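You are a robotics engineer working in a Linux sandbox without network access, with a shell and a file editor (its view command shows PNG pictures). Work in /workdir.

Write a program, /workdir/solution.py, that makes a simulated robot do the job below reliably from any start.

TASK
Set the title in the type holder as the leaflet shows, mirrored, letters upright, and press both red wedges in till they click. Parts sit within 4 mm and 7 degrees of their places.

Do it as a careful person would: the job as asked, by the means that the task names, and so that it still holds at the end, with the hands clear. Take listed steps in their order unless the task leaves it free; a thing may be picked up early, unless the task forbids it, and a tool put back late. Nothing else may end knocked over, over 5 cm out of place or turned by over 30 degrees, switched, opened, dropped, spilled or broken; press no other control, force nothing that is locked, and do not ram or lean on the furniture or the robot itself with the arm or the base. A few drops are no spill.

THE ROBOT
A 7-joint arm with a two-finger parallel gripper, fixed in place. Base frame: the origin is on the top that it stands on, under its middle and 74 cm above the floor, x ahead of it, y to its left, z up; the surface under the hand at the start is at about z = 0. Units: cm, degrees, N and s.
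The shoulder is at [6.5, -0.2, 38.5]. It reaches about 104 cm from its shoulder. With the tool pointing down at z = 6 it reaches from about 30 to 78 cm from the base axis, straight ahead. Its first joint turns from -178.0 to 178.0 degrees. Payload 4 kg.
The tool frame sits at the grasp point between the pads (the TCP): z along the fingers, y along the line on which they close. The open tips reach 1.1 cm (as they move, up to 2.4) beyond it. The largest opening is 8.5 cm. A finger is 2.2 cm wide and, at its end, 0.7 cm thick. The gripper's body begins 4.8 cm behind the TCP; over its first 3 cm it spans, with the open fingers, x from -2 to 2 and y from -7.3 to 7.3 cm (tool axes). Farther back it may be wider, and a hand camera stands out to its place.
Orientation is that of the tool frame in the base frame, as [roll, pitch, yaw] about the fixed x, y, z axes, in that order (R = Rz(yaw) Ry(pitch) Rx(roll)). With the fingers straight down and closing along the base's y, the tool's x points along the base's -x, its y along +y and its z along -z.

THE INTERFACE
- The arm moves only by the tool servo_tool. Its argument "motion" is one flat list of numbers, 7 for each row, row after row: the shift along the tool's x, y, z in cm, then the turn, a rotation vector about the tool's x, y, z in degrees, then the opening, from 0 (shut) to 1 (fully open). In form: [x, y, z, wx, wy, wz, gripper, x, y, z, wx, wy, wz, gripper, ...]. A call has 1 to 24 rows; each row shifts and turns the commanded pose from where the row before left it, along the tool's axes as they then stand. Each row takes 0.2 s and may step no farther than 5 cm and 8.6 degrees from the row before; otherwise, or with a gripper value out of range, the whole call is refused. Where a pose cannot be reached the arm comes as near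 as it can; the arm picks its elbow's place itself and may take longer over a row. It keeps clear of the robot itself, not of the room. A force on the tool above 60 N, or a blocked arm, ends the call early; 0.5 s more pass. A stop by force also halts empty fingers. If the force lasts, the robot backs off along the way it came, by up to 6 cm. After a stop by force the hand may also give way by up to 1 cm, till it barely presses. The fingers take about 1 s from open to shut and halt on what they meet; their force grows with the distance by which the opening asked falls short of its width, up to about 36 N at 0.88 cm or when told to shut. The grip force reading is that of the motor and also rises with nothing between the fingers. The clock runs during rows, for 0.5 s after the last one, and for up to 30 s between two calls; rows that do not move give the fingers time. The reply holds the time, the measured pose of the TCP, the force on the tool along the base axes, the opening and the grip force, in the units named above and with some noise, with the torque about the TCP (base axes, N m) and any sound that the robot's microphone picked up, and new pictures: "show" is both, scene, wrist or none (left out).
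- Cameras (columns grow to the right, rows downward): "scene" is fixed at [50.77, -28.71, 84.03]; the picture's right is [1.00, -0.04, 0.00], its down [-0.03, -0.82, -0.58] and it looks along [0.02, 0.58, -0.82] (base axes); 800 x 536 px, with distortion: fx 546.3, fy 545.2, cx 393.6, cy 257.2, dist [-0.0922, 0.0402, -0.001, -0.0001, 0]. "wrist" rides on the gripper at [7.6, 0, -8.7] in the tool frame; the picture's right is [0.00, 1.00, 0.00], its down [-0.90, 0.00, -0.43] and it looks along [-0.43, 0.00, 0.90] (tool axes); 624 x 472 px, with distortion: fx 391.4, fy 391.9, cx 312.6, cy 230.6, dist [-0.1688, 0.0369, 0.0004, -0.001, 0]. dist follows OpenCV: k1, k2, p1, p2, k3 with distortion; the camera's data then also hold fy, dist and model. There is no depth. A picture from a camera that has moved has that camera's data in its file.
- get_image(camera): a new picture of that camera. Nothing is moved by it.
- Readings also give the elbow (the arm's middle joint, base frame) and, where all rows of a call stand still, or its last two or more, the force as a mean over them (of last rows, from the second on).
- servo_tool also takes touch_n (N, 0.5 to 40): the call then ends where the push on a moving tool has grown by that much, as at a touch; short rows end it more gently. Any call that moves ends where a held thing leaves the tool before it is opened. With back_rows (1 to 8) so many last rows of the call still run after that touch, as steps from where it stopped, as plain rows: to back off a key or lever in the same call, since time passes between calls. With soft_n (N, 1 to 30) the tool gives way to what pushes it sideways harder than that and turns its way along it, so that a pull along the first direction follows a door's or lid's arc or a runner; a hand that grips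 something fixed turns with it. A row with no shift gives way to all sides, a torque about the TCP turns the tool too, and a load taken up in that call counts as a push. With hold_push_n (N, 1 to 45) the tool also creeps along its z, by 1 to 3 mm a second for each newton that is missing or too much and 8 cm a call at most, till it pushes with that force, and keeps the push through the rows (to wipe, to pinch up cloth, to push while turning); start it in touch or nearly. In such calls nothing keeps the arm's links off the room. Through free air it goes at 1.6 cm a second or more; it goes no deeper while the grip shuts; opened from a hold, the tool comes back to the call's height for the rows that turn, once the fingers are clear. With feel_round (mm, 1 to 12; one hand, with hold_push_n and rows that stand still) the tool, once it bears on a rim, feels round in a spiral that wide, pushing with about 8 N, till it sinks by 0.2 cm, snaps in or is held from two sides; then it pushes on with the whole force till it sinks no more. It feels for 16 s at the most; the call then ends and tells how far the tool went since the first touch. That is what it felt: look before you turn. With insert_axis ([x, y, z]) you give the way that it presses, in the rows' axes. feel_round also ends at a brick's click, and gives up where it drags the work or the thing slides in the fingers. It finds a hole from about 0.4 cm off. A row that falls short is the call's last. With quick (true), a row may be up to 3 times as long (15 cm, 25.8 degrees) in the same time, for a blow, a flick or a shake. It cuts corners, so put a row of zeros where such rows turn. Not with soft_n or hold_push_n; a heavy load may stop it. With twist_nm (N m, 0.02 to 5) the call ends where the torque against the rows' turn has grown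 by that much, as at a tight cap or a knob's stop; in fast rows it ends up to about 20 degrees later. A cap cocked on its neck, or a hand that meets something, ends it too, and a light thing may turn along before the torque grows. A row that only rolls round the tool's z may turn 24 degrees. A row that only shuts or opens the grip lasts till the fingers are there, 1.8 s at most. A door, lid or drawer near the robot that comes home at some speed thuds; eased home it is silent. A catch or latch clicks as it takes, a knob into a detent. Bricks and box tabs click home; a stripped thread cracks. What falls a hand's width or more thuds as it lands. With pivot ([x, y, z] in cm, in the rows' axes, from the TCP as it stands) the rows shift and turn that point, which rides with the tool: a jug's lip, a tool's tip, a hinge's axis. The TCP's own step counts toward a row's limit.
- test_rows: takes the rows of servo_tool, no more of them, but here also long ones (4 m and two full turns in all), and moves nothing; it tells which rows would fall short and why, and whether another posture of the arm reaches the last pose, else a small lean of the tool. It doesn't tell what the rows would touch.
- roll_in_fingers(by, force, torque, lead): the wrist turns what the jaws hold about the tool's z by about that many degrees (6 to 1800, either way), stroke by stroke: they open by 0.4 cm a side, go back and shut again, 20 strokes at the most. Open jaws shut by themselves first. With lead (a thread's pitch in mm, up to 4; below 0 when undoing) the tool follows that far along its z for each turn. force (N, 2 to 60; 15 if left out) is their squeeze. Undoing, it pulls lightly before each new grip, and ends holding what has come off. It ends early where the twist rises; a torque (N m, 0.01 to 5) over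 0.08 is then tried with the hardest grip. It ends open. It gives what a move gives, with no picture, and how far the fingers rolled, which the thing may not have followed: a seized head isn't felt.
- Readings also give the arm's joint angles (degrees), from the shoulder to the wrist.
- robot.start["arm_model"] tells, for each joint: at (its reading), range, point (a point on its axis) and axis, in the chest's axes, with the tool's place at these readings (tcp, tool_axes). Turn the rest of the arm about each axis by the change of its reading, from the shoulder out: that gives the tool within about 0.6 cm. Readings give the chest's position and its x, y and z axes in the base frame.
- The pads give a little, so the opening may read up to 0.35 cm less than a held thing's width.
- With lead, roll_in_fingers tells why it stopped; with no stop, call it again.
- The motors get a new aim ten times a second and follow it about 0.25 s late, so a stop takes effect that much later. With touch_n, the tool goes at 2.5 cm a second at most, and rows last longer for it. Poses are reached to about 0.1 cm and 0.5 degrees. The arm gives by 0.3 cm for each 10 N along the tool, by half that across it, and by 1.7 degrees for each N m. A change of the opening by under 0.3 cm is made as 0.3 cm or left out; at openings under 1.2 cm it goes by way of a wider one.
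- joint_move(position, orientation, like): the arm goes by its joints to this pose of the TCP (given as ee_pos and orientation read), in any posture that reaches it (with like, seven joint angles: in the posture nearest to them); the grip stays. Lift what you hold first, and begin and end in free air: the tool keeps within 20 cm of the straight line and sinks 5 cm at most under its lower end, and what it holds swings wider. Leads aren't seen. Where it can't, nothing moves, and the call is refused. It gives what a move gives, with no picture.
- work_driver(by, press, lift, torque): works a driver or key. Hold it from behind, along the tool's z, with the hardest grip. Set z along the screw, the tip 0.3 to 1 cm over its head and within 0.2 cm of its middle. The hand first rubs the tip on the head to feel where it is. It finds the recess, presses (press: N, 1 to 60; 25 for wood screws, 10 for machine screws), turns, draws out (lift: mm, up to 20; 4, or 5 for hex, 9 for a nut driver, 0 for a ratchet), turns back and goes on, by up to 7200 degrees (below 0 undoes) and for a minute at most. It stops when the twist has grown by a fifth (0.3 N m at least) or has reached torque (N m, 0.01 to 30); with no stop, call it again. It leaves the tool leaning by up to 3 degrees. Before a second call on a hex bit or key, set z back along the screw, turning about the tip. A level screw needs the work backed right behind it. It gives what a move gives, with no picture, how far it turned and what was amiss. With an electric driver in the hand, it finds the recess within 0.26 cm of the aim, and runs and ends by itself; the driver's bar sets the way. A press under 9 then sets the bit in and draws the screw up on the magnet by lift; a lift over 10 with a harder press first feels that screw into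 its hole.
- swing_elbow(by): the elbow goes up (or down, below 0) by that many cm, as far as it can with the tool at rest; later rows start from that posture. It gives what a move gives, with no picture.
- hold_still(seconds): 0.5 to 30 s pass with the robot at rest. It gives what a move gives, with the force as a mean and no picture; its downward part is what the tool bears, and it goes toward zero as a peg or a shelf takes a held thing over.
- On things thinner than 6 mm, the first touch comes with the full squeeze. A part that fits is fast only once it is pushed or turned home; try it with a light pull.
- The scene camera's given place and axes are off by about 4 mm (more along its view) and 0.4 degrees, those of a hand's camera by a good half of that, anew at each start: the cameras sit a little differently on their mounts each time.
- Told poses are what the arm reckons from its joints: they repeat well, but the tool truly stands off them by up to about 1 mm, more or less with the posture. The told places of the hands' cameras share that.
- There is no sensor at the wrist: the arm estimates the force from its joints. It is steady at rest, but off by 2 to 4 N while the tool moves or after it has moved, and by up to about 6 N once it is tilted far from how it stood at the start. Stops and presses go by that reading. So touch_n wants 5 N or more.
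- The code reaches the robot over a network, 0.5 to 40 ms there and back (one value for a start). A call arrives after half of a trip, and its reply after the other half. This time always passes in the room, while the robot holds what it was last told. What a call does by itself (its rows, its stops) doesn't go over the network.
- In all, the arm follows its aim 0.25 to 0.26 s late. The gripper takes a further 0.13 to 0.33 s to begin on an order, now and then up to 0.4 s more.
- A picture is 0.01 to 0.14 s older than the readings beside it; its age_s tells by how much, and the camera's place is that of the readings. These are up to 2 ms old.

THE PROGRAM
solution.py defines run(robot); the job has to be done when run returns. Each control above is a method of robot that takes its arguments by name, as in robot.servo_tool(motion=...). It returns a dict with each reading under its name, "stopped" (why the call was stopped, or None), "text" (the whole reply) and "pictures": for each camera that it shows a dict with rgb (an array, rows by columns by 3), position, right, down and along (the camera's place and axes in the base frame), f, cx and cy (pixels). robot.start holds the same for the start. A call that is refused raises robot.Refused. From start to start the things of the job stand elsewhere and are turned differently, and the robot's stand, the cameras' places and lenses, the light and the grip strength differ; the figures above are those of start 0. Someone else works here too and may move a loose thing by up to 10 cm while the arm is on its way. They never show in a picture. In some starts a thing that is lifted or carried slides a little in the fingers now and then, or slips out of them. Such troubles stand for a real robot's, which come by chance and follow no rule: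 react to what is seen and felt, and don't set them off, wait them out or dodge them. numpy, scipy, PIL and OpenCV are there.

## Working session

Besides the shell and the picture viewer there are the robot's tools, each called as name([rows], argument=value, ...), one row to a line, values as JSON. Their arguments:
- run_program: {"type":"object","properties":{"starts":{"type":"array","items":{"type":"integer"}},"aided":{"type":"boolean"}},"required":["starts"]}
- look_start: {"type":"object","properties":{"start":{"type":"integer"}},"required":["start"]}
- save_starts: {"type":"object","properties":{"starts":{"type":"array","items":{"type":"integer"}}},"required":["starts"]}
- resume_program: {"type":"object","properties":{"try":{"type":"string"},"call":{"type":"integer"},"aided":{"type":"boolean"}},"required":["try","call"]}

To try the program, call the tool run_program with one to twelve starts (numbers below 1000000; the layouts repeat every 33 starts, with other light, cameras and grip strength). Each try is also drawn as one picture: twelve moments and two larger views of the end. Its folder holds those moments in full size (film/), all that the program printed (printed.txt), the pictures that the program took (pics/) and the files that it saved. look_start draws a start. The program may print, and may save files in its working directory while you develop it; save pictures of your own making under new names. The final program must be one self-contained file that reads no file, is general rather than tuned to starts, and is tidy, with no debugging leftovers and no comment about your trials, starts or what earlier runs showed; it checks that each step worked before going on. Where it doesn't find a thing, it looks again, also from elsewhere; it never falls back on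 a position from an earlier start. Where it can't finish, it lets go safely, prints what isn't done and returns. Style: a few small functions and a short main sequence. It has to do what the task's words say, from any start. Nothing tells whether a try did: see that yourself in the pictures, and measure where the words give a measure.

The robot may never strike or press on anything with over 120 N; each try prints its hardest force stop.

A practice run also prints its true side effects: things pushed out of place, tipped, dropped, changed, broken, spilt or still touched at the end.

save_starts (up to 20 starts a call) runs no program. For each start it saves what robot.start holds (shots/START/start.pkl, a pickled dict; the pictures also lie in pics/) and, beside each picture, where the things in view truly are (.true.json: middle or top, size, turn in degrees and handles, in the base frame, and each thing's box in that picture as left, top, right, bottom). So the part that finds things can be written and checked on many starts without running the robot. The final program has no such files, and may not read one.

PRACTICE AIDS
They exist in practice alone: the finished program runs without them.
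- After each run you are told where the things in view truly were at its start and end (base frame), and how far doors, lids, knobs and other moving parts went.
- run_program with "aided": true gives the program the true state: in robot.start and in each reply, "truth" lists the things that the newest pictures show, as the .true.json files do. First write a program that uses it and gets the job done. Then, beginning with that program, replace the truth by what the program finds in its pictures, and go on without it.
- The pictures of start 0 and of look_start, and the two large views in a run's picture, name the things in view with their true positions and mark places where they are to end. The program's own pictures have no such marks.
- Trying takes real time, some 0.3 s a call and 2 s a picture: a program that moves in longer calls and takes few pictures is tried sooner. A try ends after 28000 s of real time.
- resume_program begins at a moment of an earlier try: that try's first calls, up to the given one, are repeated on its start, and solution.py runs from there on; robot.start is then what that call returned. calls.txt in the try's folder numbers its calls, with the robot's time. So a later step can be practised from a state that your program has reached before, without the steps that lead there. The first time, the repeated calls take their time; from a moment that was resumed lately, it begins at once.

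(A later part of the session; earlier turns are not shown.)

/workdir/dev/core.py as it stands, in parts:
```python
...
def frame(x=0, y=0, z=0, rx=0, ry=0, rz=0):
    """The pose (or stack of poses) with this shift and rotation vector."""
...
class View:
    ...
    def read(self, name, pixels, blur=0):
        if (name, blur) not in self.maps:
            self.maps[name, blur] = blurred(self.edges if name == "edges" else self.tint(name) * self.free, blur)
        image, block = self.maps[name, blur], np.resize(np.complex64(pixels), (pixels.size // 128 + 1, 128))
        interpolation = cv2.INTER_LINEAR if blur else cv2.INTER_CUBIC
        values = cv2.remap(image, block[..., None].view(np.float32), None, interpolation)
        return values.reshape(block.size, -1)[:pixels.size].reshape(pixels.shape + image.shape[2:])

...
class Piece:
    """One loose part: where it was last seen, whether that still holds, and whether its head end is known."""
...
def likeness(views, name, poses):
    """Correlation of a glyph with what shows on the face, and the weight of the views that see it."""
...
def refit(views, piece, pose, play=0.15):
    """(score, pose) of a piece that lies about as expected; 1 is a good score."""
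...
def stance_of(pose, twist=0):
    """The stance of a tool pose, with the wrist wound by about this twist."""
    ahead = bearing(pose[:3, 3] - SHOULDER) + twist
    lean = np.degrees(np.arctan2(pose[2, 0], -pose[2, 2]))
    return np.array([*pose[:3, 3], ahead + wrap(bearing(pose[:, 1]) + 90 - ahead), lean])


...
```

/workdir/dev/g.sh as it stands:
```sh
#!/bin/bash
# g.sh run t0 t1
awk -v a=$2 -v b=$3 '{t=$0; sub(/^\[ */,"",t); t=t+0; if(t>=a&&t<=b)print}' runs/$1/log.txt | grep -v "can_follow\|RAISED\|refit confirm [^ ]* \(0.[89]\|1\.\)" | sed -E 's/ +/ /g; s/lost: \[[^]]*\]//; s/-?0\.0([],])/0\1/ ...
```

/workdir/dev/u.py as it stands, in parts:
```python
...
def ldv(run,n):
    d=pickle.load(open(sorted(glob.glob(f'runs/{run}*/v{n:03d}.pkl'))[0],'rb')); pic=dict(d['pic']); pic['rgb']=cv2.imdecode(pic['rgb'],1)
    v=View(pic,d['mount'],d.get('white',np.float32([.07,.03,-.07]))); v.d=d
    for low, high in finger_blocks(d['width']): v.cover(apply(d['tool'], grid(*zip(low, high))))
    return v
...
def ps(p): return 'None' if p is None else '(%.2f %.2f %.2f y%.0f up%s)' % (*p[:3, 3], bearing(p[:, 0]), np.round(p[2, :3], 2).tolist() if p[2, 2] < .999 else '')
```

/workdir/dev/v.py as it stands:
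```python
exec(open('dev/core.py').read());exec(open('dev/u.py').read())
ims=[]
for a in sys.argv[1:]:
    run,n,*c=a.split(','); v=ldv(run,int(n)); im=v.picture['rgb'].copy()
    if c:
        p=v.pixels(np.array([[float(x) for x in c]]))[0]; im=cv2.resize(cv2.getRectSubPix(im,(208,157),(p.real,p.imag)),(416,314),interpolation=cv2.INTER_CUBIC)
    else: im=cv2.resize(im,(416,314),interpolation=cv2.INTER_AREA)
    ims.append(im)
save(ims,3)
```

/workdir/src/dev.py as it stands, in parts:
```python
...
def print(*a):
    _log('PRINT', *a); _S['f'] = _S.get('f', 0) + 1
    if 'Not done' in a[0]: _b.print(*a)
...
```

run_program(starts=[210,64,160,289,269,273,275,278,280,284,291,293], aided=true)

```text
start 210: the program ran to its end; ended at 2130 s after 1340 calls; force stops 0; side effects: none; picture: runs/037_start210/film.png
truly, at the start (base frame, cm): type holder middle [34.7, 42.2, 1.2], turned 161.0 degrees; letter m type middle [22.3, 24.8, 1.9], turned 85.0 degrees; letter i type middle [28.4, 24.0, 1.9], turned 88.0 degrees; letter n type middle [33.9, 18.0, 1.9], turned 85.0 degrees; letter u type middle [27.8, 18.8, 1.9], turned 86.0 degrees; letter t type middle [20.9, 14.5, 1.9], turned 88.0 degrees; letter e type middle [33.2, 12.9, 1.9], turned 79.0 degrees; letter s type middle [21.6, 19.6, 1.9], turned 79.0 degrees; spacer block middle [27.2, 62.3, 1.8], turned 86.0 degrees; figure two type middle [27.8, 67.4, 1.9], turned 88.0 degrees; figure zero type middle [38.8, 55.5, 1.9], turned 86.0 degrees; figure two type middle [33.3, 61.5, 1.9], turned 85.0 degrees; figure six type middle [26.5, 57.1, 1.9], turned 77.0 degrees; spacer block middle [34.0, 66.6, 1.8], turned 77.0 degrees; locking wedge middle [39.5, 60.7, 2.2], turned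 83.0 degrees; locking wedge middle [39.9, 74.8, 0.7], turned 159.0 degrees
truly, at the end (base frame, cm): type holder middle [34.7, 42.2, 1.2], turned 161.0 degrees; letter m type middle [28.8, 41.5, 2.8], turned 161.0 degrees; letter i type middle [30.3, 41.0, 2.8], turned 161.0 degrees; letter n type middle [31.6, 40.4, 2.8], turned 161.0 degrees; letter u type middle [33.3, 39.9, 2.8], turned 161.0 degrees; letter t type middle [34.9, 39.3, 2.8], turned 160.0 degrees; letter e type middle [36.4, 38.8, 2.8], turned 160.0 degrees; letter s type middle [37.7, 38.3, 2.8], turned 161.0 degrees; spacer block middle [30.7, 46.0, 2.7], turned 161.0 degrees; figure two type middle [35.2, 44.5, 2.8], turned 161.0 degrees; figure zero type middle [34.0, 44.9, 2.8], turned 161.0 degrees; figure two type middle [32.7, 45.3, 2.8], turned 161.0 degrees; figure six type middle [36.5, 44.0, 2.8], turned 161.0 degrees; spacer block middle [38.6, 43.3, 2.7], turned -20.0 degrees; locking wedge middle [39.2, 37.8, 3.1], turned -19.0 degrees; locking wedge middle [40.8, 42.5, 3.1], turned 161.0 degrees

start 64: the program ran to its end; ended at 2396 s after 1389 calls; force stops 0; side effects: none; picture: runs/037_start64/film.png
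truly, at the start (base frame, cm): type holder middle [33.4, 8.6, 1.2], turned -118.0 degrees; letter m type middle [40.0, 24.0, 1.9], turned -97.0 degrees; letter i type middle [33.9, 24.9, 1.9], turned -94.0 degrees; letter n type middle [28.6, 31.0, 1.9], turned -97.0 degrees; letter u type middle [34.7, 30.1, 1.9], turned -96.0 degrees; letter t type middle [41.6, 34.2, 1.9], turned -94.0 degrees; letter e type middle [29.4, 36.2, 1.9], turned -103.0 degrees; letter s type middle [40.8, 29.1, 1.9], turned -103.0 degrees; spacer block middle [34.0, -13.4, 1.8], turned -96.0 degrees; figure two type middle [33.2, -18.5, 1.9], turned -94.0 degrees; figure zero type middle [22.6, -6.3, 1.9], turned -96.0 degrees; figure two type middle [27.9, -12.4, 1.9], turned -97.0 degrees; figure six type middle [34.9, -8.2, 1.9], turned -105.0 degrees; spacer block middle [27.1, -17.5, 1.8], turned -105.0 degrees; locking wedge middle [21.8, -11.4, 2.2], turned -99.0 degrees; locking wedge middle [21.7, -24.3, 0.7], turned -19.0 degrees
truly, at the end (base frame, cm): type holder middle [33.4, 8.6, 1.2], turned -118.0 degrees; letter m type middle [33.3, 2.6, 2.8], turned -118.0 degrees; letter i type middle [34.1, 4.0, 2.8], turned -118.0 degrees; letter n type middle [34.7, 5.3, 2.8], turned -118.0 degrees; letter u type middle [35.5, 6.9, 2.8], turned -118.0 degrees; letter t type middle [36.3, 8.3, 2.8], turned -118.0 degrees; letter e type middle [37.0, 9.7, 2.8], turned -118.0 degrees; letter s type middle [37.7, 11.1, 2.8], turned -118.0 degrees; spacer block middle [29.0, 5.2, 2.7], turned -118.0 degrees; figure two type middle [30.0, 7.1, 2.8], turned -118.0 degrees; figure zero type middle [30.6, 8.3, 2.8], turned -118.0 degrees; figure two type middle [31.2, 9.4, 2.8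], turned -118.0 degrees; figure six type middle [31.9, 10.7, 2.8], turned -118.0 degrees; spacer block middle [32.9, 12.6, 2.7], turned 62.0 degrees; locking wedge middle [38.4, 12.4, 3.1], turned 62.0 degrees; locking wedge middle [34.0, 14.7, 3.1], turned 62.0 degrees

start 160: the program ran to its end; ended at 2211 s after 1671 calls; force stops 0; side effects: none; picture: runs/037_start160/film.png
truly, at the start (base frame, cm): type holder middle [26.7, 46.3, 1.2], turned 15.0 degrees; letter m type middle [33.9, 63.3, 1.9], turned -91.0 degrees; letter i type middle [27.7, 63.5, 1.9], turned -88.0 degrees; letter n type middle [21.8, 69.0, 1.9], turned -91.0 degrees; letter u type middle [28.0, 68.7, 1.9], turned -90.0 degrees; letter t type middle [34.4, 73.7, 1.9], turned -88.0 degrees; letter e type middle [22.0, 74.2, 1.9], turned -97.0 degrees; letter s type middle [34.2, 68.5, 1.9], turned -97.0 degrees; spacer block middle [32.3, 25.5, 1.8], turned -90.0 degrees; figure two type middle [32.0, 20.3, 1.9], turned -88.0 degrees; figure zero type middle [20.1, 31.3, 1.9], turned -90.0 degrees; figure two type middle [26.1, 25.8, 1.9], turned -91.0 degrees; figure six type middle [32.5, 30.7, 1.9], turned -99.0 degrees; spacer block middle [25.8, 20.6, 1.8], turned -99.0 degrees; locking wedge middle [19.9, 26.1, 2.2], turned -93.0 degrees; locking wedge middle [19.6, 20.9, 2.2], turned -93.0 degrees
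truly, at the end (base frame, cm): type holder middle [26.7, 46.3, 1.2], turned 15.0 degrees; letter m type middle [31.2, 50.2, 2.8], turned 15.0 degrees; letter i type middle [29.6, 49.9, 2.8], turned 15.0 degrees; letter n type middle [28.2, 49.5, 2.8], turned 15.0 degrees; letter u type middle [26.5, 49.0, 2.8], turned 15.0 degrees; letter t type middle [24.9, 48.6, 2.8], turned 15.0 degrees; letter e type middle [23.4, 48.2, 2.8], turned 15.0 degrees; letter s type middle [22.0, 47.8, 2.8], turned 15.0 degrees; spacer block middle [32.1, 45.3, 2.7], turned 15.0 degrees; figure two type middle [27.6, 44.1, 2.8], turned 15.0 degrees; figure zero type middle [28.8, 44.5, 2.8], turned 15.0 degrees; figure two type middle [30.1, 44.8, 2.8], turned 15.0 degrees; figure six type middle [26.2, 43.8, 2.8], turned 15.0 degrees; spacer block middle [24.1, 43.2, 2.7], turned 15.0 degrees; locking wedge middle [20.5, 47.4, 3.1], turned -164.0 degrees; locking wedge middle [21.8, 42.6, 3.1], turned 15.0 degrees

start 289: the program ran to its end; ended at 1783 s after 1156 calls; force stops 0; side effects: none; picture: runs/037_start289/film.png
truly, at the start (base frame, cm): type holder middle [52.4, 3.0, 1.2], turned 141.0 degrees; letter m type middle [36.1, -2.8, 1.9], turned 35.0 degrees; letter i type middle [39.5, -8.0, 1.9], turned 38.0 degrees; letter n type middle [38.5, -16.0, 1.9], turned 35.0 degrees; letter u type middle [35.1, -10.8, 1.9], turned 36.0 degrees; letter t type middle [27.4, -8.5, 1.9], turned 38.0 degrees; letter e type middle [34.2, -18.8, 1.9], turned 29.0 degrees; letter s type middle [31.7, -5.6, 1.9], turned 29.0 degrees; spacer block middle [67.7, 17.9, 1.8], turned 36.0 degrees; figure two type middle [72.1, 20.8, 1.9], turned 38.0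 degrees; figure zero type middle [70.2, 4.7, 1.9], turned 36.0 degrees; figure two type middle [71.1, 12.7, 1.9], turned 35.0 degrees; figure six type middle [63.4, 15.1, 1.9], turned 27.0 degrees; spacer block middle [75.5, 15.6, 1.8], turned 27.0 degrees; locking wedge middle [88.8, 11.3, 0.7], turned 10.0 degrees; locking wedge middle [86.9, 15.9, 0.7], turned -142.0 degrees
truly, at the end (base frame, cm): type holder middle [52.4, 3.0, 1.2], turned 141.0 degrees; letter m type middle [46.5, 4.3, 2.8], turned 141.0 degrees; letter i type middle [47.8, 3.3, 2.8], turned 141.0 degrees; letter n type middle [48.9, 2.4, 2.8], turned 141.0 degrees; letter u type middle [50.3, 1.3, 2.8], turned 141.0 degrees; letter t type middle [51.6, 0.2, 2.8], turned 141.0 degrees; letter e type middle [52.8, -0.8, 2.8], turned 141.0 degrees; letter s type middle [53.9, -1.7, 2.8], turned 141.0 degrees; spacer block middle [50.0, 8.0, 2.7], turned 141.0 degrees; figure two type middle [53.6, 4.9, 2.8], turned 141.0 degrees; figure zero type middle [52.6, 5.8, 2.8], turned 141.0 degrees; figure two type middle [51.6, 6.7, 2.8], turned 141.0 degrees; figure six type middle [54.7, 4.1, 2.8], turned 141.0 degrees; spacer block middle [56.5, 2.6, 2.7], turned 141.0 degrees; locking wedge middle [55.1, -2.7, 3.1], turned 141.0 degrees; locking wedge middle [58.3, 1.2, 3.1], turned -40.0 degrees

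start 269: the program ran to its end; ended at 1965 s after 1205 calls; force stops 0; side effects: none; picture: runs/037_start269/film.png
truly, at the start (base frame, cm): type holder middle [48.2, 20.4, 1.2], turned -172.0 degrees; letter m type middle [29.0, 14.2, 1.9], turned 59.0 degrees; letter i type middle [34.2, 10.8, 1.9], turned 62.0 degrees; letter n type middle [36.6, 3.1, 1.9], turned 59.0 degrees; letter u type middle [31.4, 6.4, 1.9], turned 60.0 degrees; letter t type middle [23.4, 5.4, 1.9], turned 62.0 degrees; letter e type middle [33.8, -1.3, 1.9], turned 53.0 degrees; letter s type middle [26.2, 9.8, 1.9], turned 53.0 degrees; spacer block middle [49.5, 45.9, 1.8], turned 60.0 degrees; figure two type middle [52.4, 50.3, 1.9], turned 62.0 degrees; figure zero type middle [57.1, 34.8, 1.9], turned 60.0 degrees; figure two type middle [54.8, 42.5, 1.9], turned 59.0 degrees; figure six type middle [46.7, 41.5, 1.9], turned 51.0 degrees; spacer block middle [57.6, 46.9, 1.8], turned 51.0 degrees; locking wedge middle [60.0, 39.2, 2.2], turned 57.0 degrees; locking wedge middle [69.8, 51.3, 0.7], turned 6.0 degrees
truly, at the end (base frame, cm): type holder middle [48.2, 20.4, 1.2], turned -172.0 degrees; letter m type middle [43.3, 17.0, 2.8], turned -172.0 degrees; letter i type middle [44.8, 17.2, 2.8], turned -172.0 degrees; letter n type middle [46.3, 17.3, 2.8], turned -172.0 degrees; letter u type middle [48.0, 17.6, 2.8], turned -172.0 degrees; letter t type middle [49.7, 17.9, 2.8], turned -172.0 degrees; letter e type middle [51.2, 18.1, 2.8], turned -172.0 degrees; letter s type middle [52.7, 18.3, 2.8], turned -172.0 degrees; spacer block middle [51.2, 23.1, 2.7], turned -171.0 degrees; figure two type middle [45.0, 22.3, 2.8],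 turned -172.0 degrees; figure zero type middle [46.3, 22.4, 2.8], turned -172.0 degrees; figure two type middle [47.6, 22.6, 2.8], turned -172.0 degrees; figure six type middle [49.0, 22.8, 2.8], turned -172.0 degrees; spacer block middle [42.9, 22.0, 2.7], turned 8.0 degrees; locking wedge middle [54.2, 18.5, 3.1], turned 9.0 degrees; locking wedge middle [53.5, 23.5, 3.1], turned 7.0 degrees

start 273: the program ran to its end; ended at 1731 s after 1131 calls; force stops 0; side effects: none; picture: runs/037_start273/film.png
truly, at the start (base frame, cm): type holder middle [47.2, 5.6, 1.2], turned -68.0 degrees; letter m type middle [32.6, 2.9, 1.9], turned 34.0 degrees; letter i type middle [35.9, -2.3, 1.9], turned 37.0 degrees; letter n type middle [34.8, -10.4, 1.9], turned 34.0 degrees; letter u type middle [31.5, -5.1, 1.9], turned 35.0 degrees; letter t type middle [23.8, -2.7, 1.9], turned 37.0 degrees; letter e type middle [30.4, -13.1, 1.9], turned 28.0 degrees; letter s type middle [28.2, 0.1, 1.9], turned 28.0 degrees; spacer block middle [64.5, 23.1, 1.8], turned 35.0 degrees; figure two type middle [68.9, 25.9, 1.9], turned 37.0 degrees; figure zero type middle [66.7, 9.9, 1.9], turned 35.0 degrees; figure two type middle [67.8, 17.9, 1.9], turned 34.0 degrees; figure six type middle [60.1, 20.3, 1.9], turned 26.0 degrees; spacer block middle [72.2, 20.7, 1.8], turned 26.0 degrees; locking wedge middle [71.1, 12.6, 2.2], turned 32.0 degrees; locking wedge middle [83.9, 18.2, 0.7], turned 105.0 degrees
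truly, at the end (base frame, cm): type holder middle [47.2, 5.6, 1.2], turned -68.0 degrees; letter m type middle [51.7, 1.7, 2.8], turned -69.0 degrees; letter i type middle [51.2, 3.2, 2.8], turned -69.0 degrees; letter n type middle [50.6, 4.5, 2.8], turned -69.0 degrees; letter u type middle [50.0, 6.1, 2.8], turned -69.0 degrees; letter t type middle [49.3, 7.7, 2.8], turned -69.0 degrees; letter e type middle [48.8, 9.1, 2.8], turned -69.0 degrees; letter s type middle [48.2, 10.5, 2.8], turned -69.0 degrees; spacer block middle [47.0, 0.1, 2.7], turned 112.0 degrees; figure two type middle [45.2, 4.5, 2.8], turned -68.0 degrees; figure zero type middle [45.7, 3.3, 2.8], turned -68.0 degrees; figure two type middle [46.2, 2.1, 2.8], turned -68.0 degrees; figure six type middle [44.7, 5.8, 2.8], turned -68.0 degrees; spacer block middle [43.9, 7.9, 2.7], turned -68.0 degrees; locking wedge middle [47.6, 11.9, 3.1], turned 111.0 degrees; locking wedge middle [43.0, 10.0, 3.1], turned -69.0 degrees

start 275: the program ran to its end; ended at 1488 s after 952 calls; force stops 0; side effects: none; picture: runs/037_start275/film.png
truly, at the start (base frame, cm): type holder middle [54.6, 5.9, 1.2], turned 151.0 degrees; letter m type middle [37.6, 1.4, 1.9], turned 34.0 degrees; letter i type middle [40.8, -3.9, 1.9], turned 37.0 degrees; letter n type middle [39.7, -11.9, 1.9], turned 34.0 degrees; letter u type middle [36.4, -6.6, 1.9], turned 35.0 degrees; letter t type middle [28.7, -4.1, 1.9], turned 37.0 degrees; letter e type middle [35.3, -14.6, 1.9], turned 28.0 degrees; letter s type middle [33.1, -1.4, 1.9], turned 28.0 degrees; spacer block middle [69.6, 21.5, 1.8], turned 35.0 degrees; figure two type middle [74.0, 24.2, 1.9], turned 37.0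 degrees; figure zero type middle [71.8, 8.2, 1.9], turned 35.0 degrees; figure two type middle [72.9, 16.2, 1.9], turned 34.0 degrees; figure six type middle [65.2, 18.7, 1.9], turned 26.0 degrees; spacer block middle [77.3, 19.0, 1.8], turned 26.0 degrees; locking wedge middle [76.2, 10.9, 2.2], turned 32.0 degrees; locking wedge middle [80.6, 13.7, 2.2], turned 32.0 degrees
truly, at the end (base frame, cm): type holder middle [54.6, 5.9, 1.2], turned 151.0 degrees; letter m type middle [48.6, 6.1, 2.8], turned 151.0 degrees; letter i type middle [50.0, 5.4, 2.8], turned 151.0 degrees; letter n type middle [51.2, 4.7, 2.8], turned 151.0 degrees; letter u type middle [52.8, 3.8, 2.8], turned 151.0 degrees; letter t type middle [54.2, 3.0, 2.8], turned 151.0 degrees; letter e type middle [55.6, 2.2, 2.8], turned 151.0 degrees; letter s type middle [56.9, 1.5, 2.8], turned 150.0 degrees; spacer block middle [51.3, 10.3, 2.7], turned 150.0 degrees; figure two type middle [55.4, 8.0, 2.8], turned 150.0 degrees; figure zero type middle [54.3, 8.7, 2.8], turned -30.0 degrees; figure two type middle [53.2, 9.4, 2.8], turned 150.0 degrees; figure six type middle [56.7, 7.3, 2.8], turned 150.0 degrees; spacer block middle [58.6, 6.3, 2.7], turned 150.0 degrees; locking wedge middle [58.2, 0.7, 3.1], turned -30.0 degrees; locking wedge middle [60.7, 5.1, 3.1], turned 150.0 degrees

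start 278: the program ran to its end; ended at 2134 s after 1355 calls; force stops 0; side effects: none; picture: runs/037_start278/film.png
truly, at the start (base frame, cm): type holder middle [55.2, 0.4, 1.2], turned 154.0 degrees; letter m type middle [34.7, 0.5, 1.9], turned 36.0 degrees; letter i type middle [38.2, -4.7, 1.9], turned 39.0 degrees; letter n type middle [37.3, -12.7, 1.9], turned 36.0 degrees; letter u type middle [33.8, -7.5, 1.9], turned 37.0 degrees; letter t type middle [26.1, -5.3, 1.9], turned 39.0 degrees; letter e type middle [32.9, -15.6, 1.9], turned 30.0 degrees; letter s type middle [30.4, -2.4, 1.9], turned 30.0 degrees; spacer block middle [66.2, 21.5, 1.8], turned 37.0 degrees; figure two type middle [70.5, 24.3, 1.9], turned 39.0 degrees; figure zero type middle [68.7, 8.2, 1.9], turned 37.0 degrees; figure two type middle [69.6, 16.3, 1.9], turned 36.0 degrees; figure six type middle [61.9, 18.6, 1.9], turned 28.0 degrees; spacer block middle [74.0, 19.2, 1.8], turned 28.0 degrees; locking wedge middle [84.5, 14.4, 0.7], turned 77.0 degrees; locking wedge middle [87.8, 19.4, 0.7], turned -46.0 degrees
truly, at the end (base frame, cm): type holder middle [55.2, 0.4, 1.2], turned 154.0 degrees; letter m type middle [49.2, 0.4, 2.8], turned 154.0 degrees; letter i type middle [50.6, -0.3, 2.8], turned 154.0 degrees; letter n type middle [51.9, -1.0, 2.8], turned 154.0 degrees; letter u type middle [53.5, -1.8, 2.8], turned 154.0 degrees; letter t type middle [55.0, -2.5, 2.8], turned 154.0 degrees; letter e type middle [56.4, -3.2, 2.8], turned 154.0 degrees; letter s type middle [57.7, -3.9, 2.8], turned 153.0 degrees; spacer block middle [59.3, 1.0, 2.7], turned 153.0 degrees; figure two type middle [56.0, 2.6, 2.8], turned 154.0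 degrees; figure zero type middle [54.8, 3.2, 2.8], turned 154.0 degrees; figure two type middle [53.6, 3.8, 2.8], turned 154.0 degrees; figure six type middle [57.2, 1.9, 2.8], turned 154.0 degrees; spacer block middle [51.7, 4.7, 2.7], turned 154.0 degrees; locking wedge middle [59.1, -4.5, 3.1], turned -27.0 degrees; locking wedge middle [61.3, -0.1, 3.1], turned 154.0 degrees

start 280: the program ran to its end; ended at 1710 s after 1076 calls; force stops 0; side effects: none; picture: runs/037_start280/film.png
truly, at the start (base frame, cm): type holder middle [52.8, 5.4, 1.2], turned -145.0 degrees; letter m type middle [36.0, -0.5, 1.9], turned 34.0 degrees; letter i type middle [39.2, -5.8, 1.9], turned 37.0 degrees; letter n type middle [38.1, -13.8, 1.9], turned 34.0 degrees; letter u type middle [34.8, -8.5, 1.9], turned 35.0 degrees; letter t type middle [27.1, -6.0, 1.9], turned 37.0 degrees; letter e type middle [33.6, -16.5, 1.9], turned 28.0 degrees; letter s type middle [31.6, -3.2, 1.9], turned 28.0 degrees; spacer block middle [68.2, 19.3, 1.8], turned 35.0 degrees; figure two type middle [72.6, 22.0, 1.9], turned 37.0 degrees; figure zero type middle [70.2, 6.0, 1.9], turned 35.0 degrees; figure two type middle [71.4, 14.0, 1.9], turned 34.0 degrees; figure six type middle [63.7, 16.6, 1.9], turned 26.0 degrees; spacer block middle [75.8, 16.8, 1.8], turned 26.0 degrees; locking wedge middle [91.7, 12.4, 0.7], turned -158.0 degrees; locking wedge middle [86.3, 18.5, 0.7], turned 61.0 degrees
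truly, at the end (base frame, cm): type holder middle [52.8, 5.4, 1.2], turned -145.0 degrees; letter m type middle [49.9, 0.2, 2.8], turned -145.0 degrees; letter i type middle [51.2, 1.1, 2.8], turned -145.0 degrees; letter n type middle [52.4, 1.9, 2.8], turned -145.0 degrees; letter u type middle [53.9, 2.9, 2.8], turned -145.0 degrees; letter t type middle [55.2, 3.9, 2.8], turned -145.0 degrees; letter e type middle [56.5, 4.8, 2.8], turned -145.0 degrees; letter s type middle [57.7, 5.6, 2.8], turned -145.0 degrees; spacer block middle [47.3, 4.5, 2.7], turned 35.0 degrees; figure two type middle [49.1, 5.6, 2.8], turned -145.0 degrees; figure zero type middle [50.1, 6.4, 2.8], turned -145.0 degrees; figure two type middle [51.2, 7.2, 2.8], turned -145.0 degrees; figure six type middle [52.4, 8.0, 2.8], turned -145.0 degrees; spacer block middle [54.2, 9.3, 2.7], turned 35.0 degrees; locking wedge middle [56.1, 10.6, 3.1], turned 35.0 degrees; locking wedge middle [59.0, 6.5, 3.1], turned -145.0 degrees

start 284: the program ran to its end; ended at 1888 s after 1218 calls; force stops 0; side effects: none; picture: runs/037_start284/film.png
truly, at the start (base frame, cm): type holder middle [50.2, -4.1, 1.2], turned -44.0 degrees; letter m type middle [29.6, -5.3, 1.9], turned 34.0 degrees; letter i type middle [32.9, -10.5, 1.9], turned 37.0 degrees; letter n type middle [31.8, -18.6, 1.9], turned 34.0 degrees; letter u type middle [28.5, -13.3, 1.9], turned 35.0 degrees; letter t type middle [20.8, -10.8, 1.9], turned 37.0 degrees; letter e type middle [27.4, -21.3, 1.9], turned 28.0 degrees; letter s type middle [25.2, -8.1, 1.9], turned 28.0 degrees; spacer block middle [61.6, 14.8, 1.8], turned 35.0 degrees; figure two type middle [66.0, 17.6, 1.9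], turned 37.0 degrees; figure zero type middle [63.8, 1.6, 1.9], turned 35.0 degrees; figure two type middle [64.9, 9.6, 1.9], turned 34.0 degrees; figure six type middle [57.2, 12.1, 1.9], turned 26.0 degrees; spacer block middle [69.3, 12.4, 1.8], turned 26.0 degrees; locking wedge middle [79.1, 3.5, 0.7], turned 172.0 degrees; locking wedge middle [83.7, 11.6, 0.7], turned 115.0 degrees
truly, at the end (base frame, cm): type holder middle [50.2, -4.1, 1.2], turned -44.0 degrees; letter m type middle [56.0, -5.8, 2.8], turned -44.0 degrees; letter i type middle [54.8, -4.7, 2.8], turned -44.0 degrees; letter n type middle [53.8, -3.8, 2.8], turned -44.0 degrees; letter u type middle [52.5, -2.5, 2.8], turned -44.0 degrees; letter t type middle [51.3, -1.4, 2.8], turned -44.0 degrees; letter e type middle [50.2, -0.3, 2.8], turned -43.0 degrees; letter s type middle [49.1, 0.7, 2.8], turned -43.0 degrees; spacer block middle [52.2, -9.2, 2.7], turned -44.0 degrees; figure two type middle [48.8, -5.9, 2.8], turned -44.0 degrees; figure zero type middle [49.8, -6.8, 2.8], turned -44.0 degrees; figure two type middle [50.7, -7.8, 2.8], turned -44.0 degrees; figure six type middle [47.9, -4.9, 2.8], turned -44.0 degrees; spacer block middle [46.2, -3.4, 2.7], turned -44.0 degrees; locking wedge middle [48.0, 1.8, 3.1], turned 137.0 degrees; locking wedge middle [44.5, -1.8, 3.1], turned -44.0 degrees

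start 291: the program ran to its end; ended at 2806 s after 1741 calls; force stops 0; side effects: none; picture: runs/037_start291/film.png
truly, at the start (base frame, cm): type holder middle [27.4, 39.3, 1.2], turned -68.0 degrees; letter m type middle [22.6, 23.7, 1.9], turned 83.0 degrees; letter i type middle [28.8, 22.7, 1.9], turned 86.0 degrees; letter n type middle [34.1, 16.7, 1.9], turned 83.0 degrees; letter u type middle [28.0, 17.6, 1.9], turned 84.0 degrees; letter t type middle [21.0, 13.4, 1.9], turned 86.0 degrees; letter e type middle [33.3, 11.5, 1.9], turned 77.0 degrees; letter s type middle [21.8, 18.5, 1.9], turned 77.0 degrees; spacer block middle [28.4, 61.0, 1.8], turned 84.0 degrees; figure two type middle [29.2, 66.2, 1.9], turned 86.0 degrees; figure zero type middle [39.8, 54.0, 1.9], turned 84.0 degrees; figure two type middle [34.5, 60.1, 1.9], turned 83.0 degrees; figure six type middle [27.6, 55.9, 1.9], turned 75.0 degrees; spacer block middle [35.3, 65.2, 1.8], turned 75.0 degrees; locking wedge middle [44.3, 74.2, 0.7], turned 24.0 degrees; locking wedge middle [41.4, 64.3, 2.2], turned 81.0 degrees
truly, at the end (base frame, cm): type holder middle [27.4, 39.3, 1.2], turned -68.0 degrees; letter m type middle [31.9, 35.4, 2.8], turned -68.0 degrees; letter i type middle [31.3, 36.9, 2.8], turned -68.0 degrees; letter n type middle [30.8, 38.2, 2.8], turned -68.0 degrees; letter u type middle [30.1, 39.8, 2.8], turned -68.0 degrees; letter t type middle [29.5, 41.4, 2.8], turned -68.0 degrees; letter e type middle [28.9, 42.8, 2.8], turned -68.0 degrees; letter s type middle [28.3, 44.1, 2.8], turned -68.0 degrees; spacer block middle [27.1, 33.8, 2.7], turned -68.0 degrees; figure six type middle [24.8, 39.5, 2.8], turned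 -68.0 degrees; spacer block middle [24.0, 41.5, 2.7], turned -68.0 degrees; locking wedge middle [23.1, 43.7, 3.1], turned -68.0 degrees; locking wedge middle [27.7, 45.6, 3.1], turned -68.0 degrees; figure five type middle [33.7, 55.0, 1.9], turned 77.0 degrees; figure type tray middle [34.5, 60.1, 0.7], turned 81.0 degrees; spine title leaflet middle [6.8, 47.5, 13.3], turned 83.0 degrees

start 293: the program ran to its end; ended at 2065 s after 1310 calls; force stops 0; side effects: none; picture: runs/037_start293/film.png
truly, at the start (base frame, cm): type holder middle [43.8, 30.7, 1.2], turned 123.0 degrees; letter m type middle [25.3, 21.5, 1.9], turned 62.0 degrees; letter i type middle [30.6, 18.4, 1.9], turned 65.0 degrees; letter n type middle [33.4, 10.8, 1.9], turned 62.0 degrees; letter u type middle [28.0, 13.9, 1.9], turned 63.0 degrees; letter t type middle [20.1, 12.5, 1.9], turned 65.0 degrees; letter e type middle [30.8, 6.3, 1.9], turned 56.0 degrees; letter s type middle [22.7, 17.0, 1.9], turned 56.0 degrees; spacer block middle [44.2, 54.2, 1.8], turned 63.0 degrees; figure two type middle [46.8, 58.7, 1.9], turned 65.0 degrees; figure zero type middle [52.3, 43.5, 1.9], turned 63.0 degrees; figure two type middle [49.6, 51.1, 1.9], turned 62.0 degrees; figure six type middle [41.6, 49.7, 1.9], turned 54.0 degrees; spacer block middle [52.2, 55.6, 1.8], turned 54.0 degrees; locking wedge middle [63.1, 62.1, 0.7], turned 67.0 degrees; locking wedge middle [60.5, 58.3, 0.7], turned 152.0 degrees
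truly, at the end (base frame, cm): type holder middle [43.8, 30.7, 1.2], turned 123.0 degrees; letter m type middle [38.6, 33.7, 2.8], turned 123.0 degrees; letter i type middle [39.5, 32.3, 2.8], turned -57.0 degrees; letter n type middle [40.3, 31.2, 2.8], turned 123.0 degrees; letter u type middle [41.2, 29.6, 2.8], turned 123.0 degrees; letter t type middle [42.1, 28.2, 2.8], turned 123.0 degrees; letter e type middle [43.0, 27.0, 2.8], turned 123.0 degrees; letter s type middle [43.7, 25.8, 2.8], turned 123.0 degrees; spacer block middle [43.0, 36.1, 2.7], turned 123.0 degrees; figure two type middle [45.6, 32.1, 2.8], turned 123.0 degrees; figure zero type middle [44.9, 33.2, 2.8], turned 123.0 degrees; figure two type middle [44.2, 34.4, 2.8], turned 123.0 degrees; figure six type middle [46.3, 31.0, 2.8], turned 123.0 degrees; spacer block middle [47.6, 29.1, 2.7], turned 123.0 degrees; locking wedge middle [48.8, 27.1, 3.1], turned -57.0 degrees; locking wedge middle [44.6, 24.4, 3.1], turned -59.0 degrees
```

```bash
cd /workdir; python dev/an.py 037 | cut -c1-150 | grep -v "slipped" | head -90
```

```text
== 037_start160
  2211 v196 END real 4335s [] unwinds 9 lowest elbow 35.99 nearest 11.2 inj12
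== 037_start210
  1446 v141 refit confirm 2 0.72 d[ 0.05 -0.01] -1.0 TRUE d[-0. -0.01 -0. ] y161 t0  
  1481 v142 PRINT spacer: the fingers did not close on it 
  1531 v151 refit confirm 2 0.71 d[ 0.01 -0.02] -0.9 TRUE d[-0.01 -0.02 -0. ] y161 t0  
  2087 v206 refit confirm spacer 0.73 d[-0.02 0.02] -0.5 TRUE d[-0. 0. 0.05] y-20 t0  
  2130 v212 END real 4244s [] unwinds 6 lowest elbow 40.61 nearest 16.7 inj12
== 037_start269
  232 v25 PRINT I: the fingers met something 
  423 v44 refit confirm N 1.54 d[ 0. -0.04] 0.0 TRUE d[ 0.03 -0.31 -0. ] y108 t90  
  701 v73 refit confirm S 0.70 d[-0.05 0.06] -0.5 TRUE d[ 0.01 -0.05 0. ] y53 t0  
  1965 v190 END real 3916s [] unwinds 6 lowest elbow 32.9 nearest 19.6 inj12
== 037_start273
  1731 v169 END real 3473s [] unwinds 3 lowest elbow 41.0 nearest 15.1 inj12
== 037_start275
  292 v31 PRINT U: the fingers did not close on it 
  1005 v95 refit confirm 0 1.45 d[-0. -0.04] 0.0 TRUE d[-0.14 -0.26 0. ] y-111 t90  
  1488 v142 END real 3035s [] unwinds 3 lowest elbow 41.5 nearest 15.4 inj9
== 037_start278
  1886 v175 PRINT wedge: the fingers did not close on it 
  2134 v202 END real 4236s [] unwinds 3 lowest elbow 32.89 nearest 10.0 inj12
== 037_start280
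  1457 v138 PRINT spacer: the fingers did not close on it 
  1710 v164 END real 3468s [] unwinds 3 lowest elbow 31.18 nearest 11.0 inj12
== 037_start284
  1888 v185 END real 3684s [] unwinds 3 lowest elbow 20.9 nearest 11.9 inj12
== 037_start289
  960 v101 note 2 (60.01 10.74 0.90 y102 up[0.0, -1.0, -0.0]) headed=False fit 1.49 TRUE d[-0.21 -0.04 -0. ] y102 t90  
  1783 v180 END real 3531s [] unwinds 2 lowest elbow 41.91 nearest 16.6 inj11
== 037_start291
  1105 v108 note S (29.19 66.24 1.90 y91 up[-0.0, 0.0, -1.0]) headed=False fit 0.73 TRUE d[ -7.39 -47.74 0. ] y77 t0  
  1126 v109 refit confirm S 1.09 d[ 0.08 -0.02] 2.5 TRUE d[ -7.37 -47.82 0. ] y77 t0  
  1187 v112 note S (46.96 34.64 0.54 y22 up[1.0, 0.03, -0.01]) headed=False fit 1.44 TRUE d[-25.16 -16.14 1.36] y77 t0  
  1194 v113 refit confirm S 1.51 d[ 0. -0.01] -0.0 TRUE d[-25.18 -16.12 1.36] y77 t0  
  1204 v113 PRINT S: the fingers did not close on it 
  1220 v116 note S (41.01 35.90 0.52 y165 up[1.0, 0.04, -0.05]) headed=True fit 1.49 TRUE d[-19.21 -17.4 1.38] y77 t0  
  1228 v117 refit confirm S 1.09 d[ 0.01 -0.06] -0.0 TRUE d[-19.12 -17.43 1.38] y77 t0  
  1251 v120 note S (36.94 40.34 0.70 y-89 up[1.0, 0.0, 0.0]) headed=False fit 1.32 TRUE d[-15.14 -21.84 1.2 ] y77 t0  
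  1257 v121 refit confirm S 1.33 d[0. 0.04] 0.0 TRUE d[-15.15 -21.9 1.2 ] y77 t0  
  1283 v124 note S (46.99 34.75 0.70 y-21 up[1.0, 0.0, -0.0]) headed=False fit 1.35 TRUE d[-25.19 -16.25 1.2 ] y77 t0  
  1297 v125 refit confirm S 1.30 d[ 0. -0.03] -0.0 TRUE d[-25.31 -16.15 1.2 ] y77 t0  
  1452 v146 refit confirm 2 0.64 d[-0.04 0.02] 0.2 TRUE d[ 0.03 0.06 -0. ] y83 t0  
  1839 v182 PRINT spacer: it does not go into its slot 
  2437 v235 refit confirm 0 0.73 d[0.07 0.09] 1.7 TRUE d[-0.16 -0.04 -0.04] y-69 t39  
  2806 v270 END real 5512s [] unwinds 5 lowest elbow 33.6 nearest 13.6 inj12
== 037_start293
  1158 v110 PRINT wedge: the fingers did not close on it 
  2009 v187 refit confirm spacer 0.73 d[-0.04 0.01] -0.3 TRUE d[ 0.02 -0.01 0.05] y123 t0  
  2065 v193 END real 4116s [] unwinds 8 lowest elbow 30.39 nearest 17.3 inj12
== 037_start64
  566 v54 refit confirm T 1.27 d[0.01 0. ] -0.0 TRUE d[-0.29 -0.02 0. ] y-103 t90  
  887 v78 go touch 2.18 above F[1.1, 0.5, 2.1] 4s 
  887 v78 PRINT wedge: the fingers met something 
  1370 v111 PRINT 2: the fingers met something 
  2396 v191 END real 4637s [] unwinds 14 lowest elbow 34.61 nearest 12.9 inj10
```

```bash
cd /workdir && grep -n "survey" runs/037_start291/log.txt | awk -F'lost:' '{if($2+0==0){k=$2; sub(/\].*/,"",k); if(k!=p) print; p=k}}' | cut -c1-140 | head -20; dev/g.sh 037_start291 880 1130 | head -50
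```

```text
15:[  59 v10] survey [34.66 59.56] r13 lost: ['M', 'I', 'N', 'U', 'T', 'E', 'S', '2', 'wedge', 'R'] 222s
24:[ 103 v13] survey [28.24 16.55] r13 lost: ['S', '2', 'wedge'] 112s
242:[1105 v108] survey [27.94 59.38] r15 lost: ['2', 'wedge'] 38s
287:[1342 v128] survey [47.01 34.72] r8 lost: ['S', 'wedge'] 35s
316:[1488 v152] survey [22.86 19.66] r15 lost: ['wedge'] 33s
323:[1539 v158] survey [44.16 73.67] r8 lost: [] 29s
409:[1941 v192] survey [28.51 35.83] r8 lost: ['2'] 31s
411:[1959 v195] survey [28.51 35.83] r14 lost: [] 31s
[ 882 v81] note T (47.04 34.69 1.40 y130 up) headed=True fit 1.13 TRUE d[-0.04 0.01 -0. ] y130 t0 
[ 882 v81] survey [46.99 34.72] r8  27s
[ 882 v81] plan_grasp T w1.8+1.4 held[ 0.5 -0. 2.18] [ 47. 34. 4. 130. -0.] -> [ 29. 42. 5. -68. -0.] 
[ 894 v82] pick T w1.80 J[ 20 58 -36 86 42 49 59] 21s
[ 915 v84] insert T known=True off[-0.01 0.02 0. ] J[ 72 48 17 101 -22 35 -110] 52s
[ 915 v84] plan_grasp E w1.8+1.4 held[0.6 0. 2.18] [33. 11. 4. 77. 0.] -> [ 29. 43. 5. -68. -0.] 
[ 930 v85] PRINT E: it slipped out of the fingers
[ 942 v88] note E (33.42 11.36 1.90 y77 up) headed=True fit 0.83 TRUE d[-0.02 -0.06 0. ] y77 t0 
[ 942 v88] survey [33.36 11.42] r8  25s
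[ 942 v88] plan_grasp E w1.8+1.4 held[0.6 0. 2.18] [33. 11. 4. 77. 0.] -> [ 29. 43. 5. -68. -0.] 
[ 959 v89] pick E w1.80 J[ 13 38 -11 135 44 10 11] 33s
[ 962 v89] INJECTED E 3 [39. 25.8 9.7 76.2 -0.1]
[ 963 v89] PRINT E: it slipped out of the fingers
[ 976 v92] note E (36.29 19.07 1.90 y67 up) headed=True fit 1.00 TRUE d[0.01 0.03 0. ] y68 t0 
[ 976 v92] survey [39.2 26.35] r8  31s
[ 976 v92] plan_grasp E w1.8+1.4 held[ 0.7 -0. 2.28] [ 36. 19. 4. 67. -10.] -> [ 29. 43. 5. -68. -10.] 
[ 994 v93] pick E w1.80 J[ 23 44 -18 115 32 35 2] 32s
[ 998 v93] PRINT E: it slipped out of the fingers
[1014 v96] note E (43.47 36.46 1.40 y10 up) headed=True fit 1.12 TRUE d[ 0.03 -0.06 0. ] y10 t0 
[1014 v96] survey [43.46 36.47] r8  32s
[1014 v96] plan_grasp E w1.8+1.4 held[-0.6 0. 2.18] [ 43. 36. 4. 190. 0.] -> [ 29. 43. 5. 112. 0.] 
[1029 v97] pick E w1.80 J[ 38 51 -11 92 14 39 134] 27s
[1046 v99] insert E known=True off[-0.14 0.03 -0. ] J[ 68 48 10 98 -13 35 61] 43s
[1062 v102] refit confirm M 0.77 d[-0.03 -0.04] 0.1 TRUE d[-0.01 0.04 -0. ] y-68 t0 
[1062 v102] refit confirm E 0.76 d[-0.05 -0.01] 0.7 TRUE d[-0.04 -0.04 -0. ] y-68 t0 
[1062 v102] nobox S 0.25 (12.40 33.18 0.70 y79 up[-1.0, 0, 0]) TRUE d[ 9.4 -14.68 1.2 ] y77 t0
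[1062 v102] survey [25.37 39.54] r15  38s
[1084 v105] refit confirm M 0.78 d[-0.01 -0.02] -0.1 TRUE d[ 0.01 0.05 -0. ] y-68 t0 
[1084 v105] nobox S 0.38 (40.12 51.76 2.80 y4 up) TRUE d[-18.32 -33.26 -0.9 ] y77 t0
[1084 v105] survey [45.21 36.98] r15  40s
[1105 v108] note S (29.19 66.24 1.90 y91 up[0, 0, -1.0]) headed=False fit 0.73 TRUE d[ -7.39 -47.74 0. ] y77 t0 
[1105 v108] survey [27.94 59.38] r15  38s
[1105 v108] plan_grasp S w1.8+1.4 held[-0.8 0. 2.88] [29. 64. 4. 91. 60.] -> [ 46. 36. 3. 130. -30.] 4s
```

```bash
cd /workdir && cat > dev/t.py <<'E'
exec(open('dev/core.py').read());exec(open('dev/u.py').read())
run='037_start291'
for ns,L in (((8,9,10),[('2',29.2,66.2,86),('2',34.5,60.1,83),('0',39.8,54,84),('6',27.6,55.9,75)]),((11,12,13),[('S',21.8,18.5,77),('M',22.6,23.7,83),('T',21,13.4,86),('E',33.3,11.5,77)]),((106,107,108),[('2',29.2,66.2,86)])):
    V=[ldv(run,k) for k in ns]
    print([stance_of(v.d['tool']).round() for v in V])
    for n,x,y,w in L:
        s,p=refit(V,Piece(n),frame(x,y,1.9,rz=w)); print(n,'%.2f'%s,ps(p),['%.2f'%likeness([v],n,p[None])[0][0] for v in V],['%.2f'%(refit([v],Piece(n),p)[0]*.9) for v in V])
E
python dev/t.py; python dev/v.py 037_start291,{8,9,10},29.2,66.2,2.4 037_start291,{11,12,13},21.8,18.5,2.4; head -8 runs/037_start291/log.txt | cut -c1-150
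```

```text
[array([ 38.,  49.,  19., -71., -15.]), array([35., 60., 22., 64., 15.]), array([ 25.,  56.,  19., 199., -15.])]
2 0.78 (29.17 66.15 1.90 y88 up) ['0.52', '0.83', '0.74'] ['0.77', '0.91', '0.90']
2 0.87 (34.51 60.08 1.90 y85 up) ['0.75', '0.85', '0.75'] ['0.86', '0.91', '0.88']
0 0.90 (39.85 54.00 1.90 y84 up) ['0.88', '0.84', '0.71'] ['0.92', '0.91', '0.88']
6 0.86 (27.60 55.88 1.90 y74 up) ['0.74', '0.83', '0.76'] ['0.87', '0.89', '0.92']
[array([ 20.,  23.,  19., 141., -15.]), array([33., 20., 21., 36.,  0.]), array([ 32.,   7.,  19., -68., -15.])]
S 0.81 (21.87 18.53 1.90 y78 up) ['0.72', '0.81', '0.64'] ['0.92', '0.88', '0.86']
M 0.84 (22.65 23.69 1.90 y83 up) ['0.88', '0.83', '0.54'] ['0.92', '0.90', '0.78']
T 0.93 (21.10 13.40 1.90 y86 up) ['0.85', '0.85', '0.80'] ['0.93', '0.91', '0.92']
E 0.87 (33.35 11.52 1.90 y77 up) ['0.63', '0.88', '0.84'] ['0.78', '0.90', '0.90']
[array([ 15.,  54.,  22., 205., -15.]), array([28., 61., 27., 69., 15.]), array([ 34.,  47.,  22., -65., -15.])]
2 0.79 (29.15 66.16 1.90 y87 up) ['0.72', '0.80', '0.60'] ['0.85', '0.89', '0.79']
[   0 v0] find_holder 0.98 (27.66 38.67 1.20 y-67 up) 
[   0 v0] find_leaflet 1.13 (8.72 46.42 13.20 y84 up[-0.0, 0.87, 0.5]) 
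[   9 v0] unwind 61 13s
[  12 v1] find_holder 1.06 (27.37 39.26 1.20 y-68 up) 
[  43 v7] calibrate 0.80 [ 0.12  0.03 -0.55] (27.37 39.30 1.20 y-68 up) 4s
[  43 v7] get_bearings red [[41.0, 63.0], [44.0, 74.0]] 79s
[  59 v10] note 0 (39.85 54.00 1.90 y84 up) headed=True fit 0.77 TRUE d[-0.05  0.    0.  ] y84 t0 
[  59 v10] note 2 (34.51 60.08 1.90 y85 up) headed=True fit 0.72 TRUE d[-0.01  0.02  0.  ] y83 t0 
```

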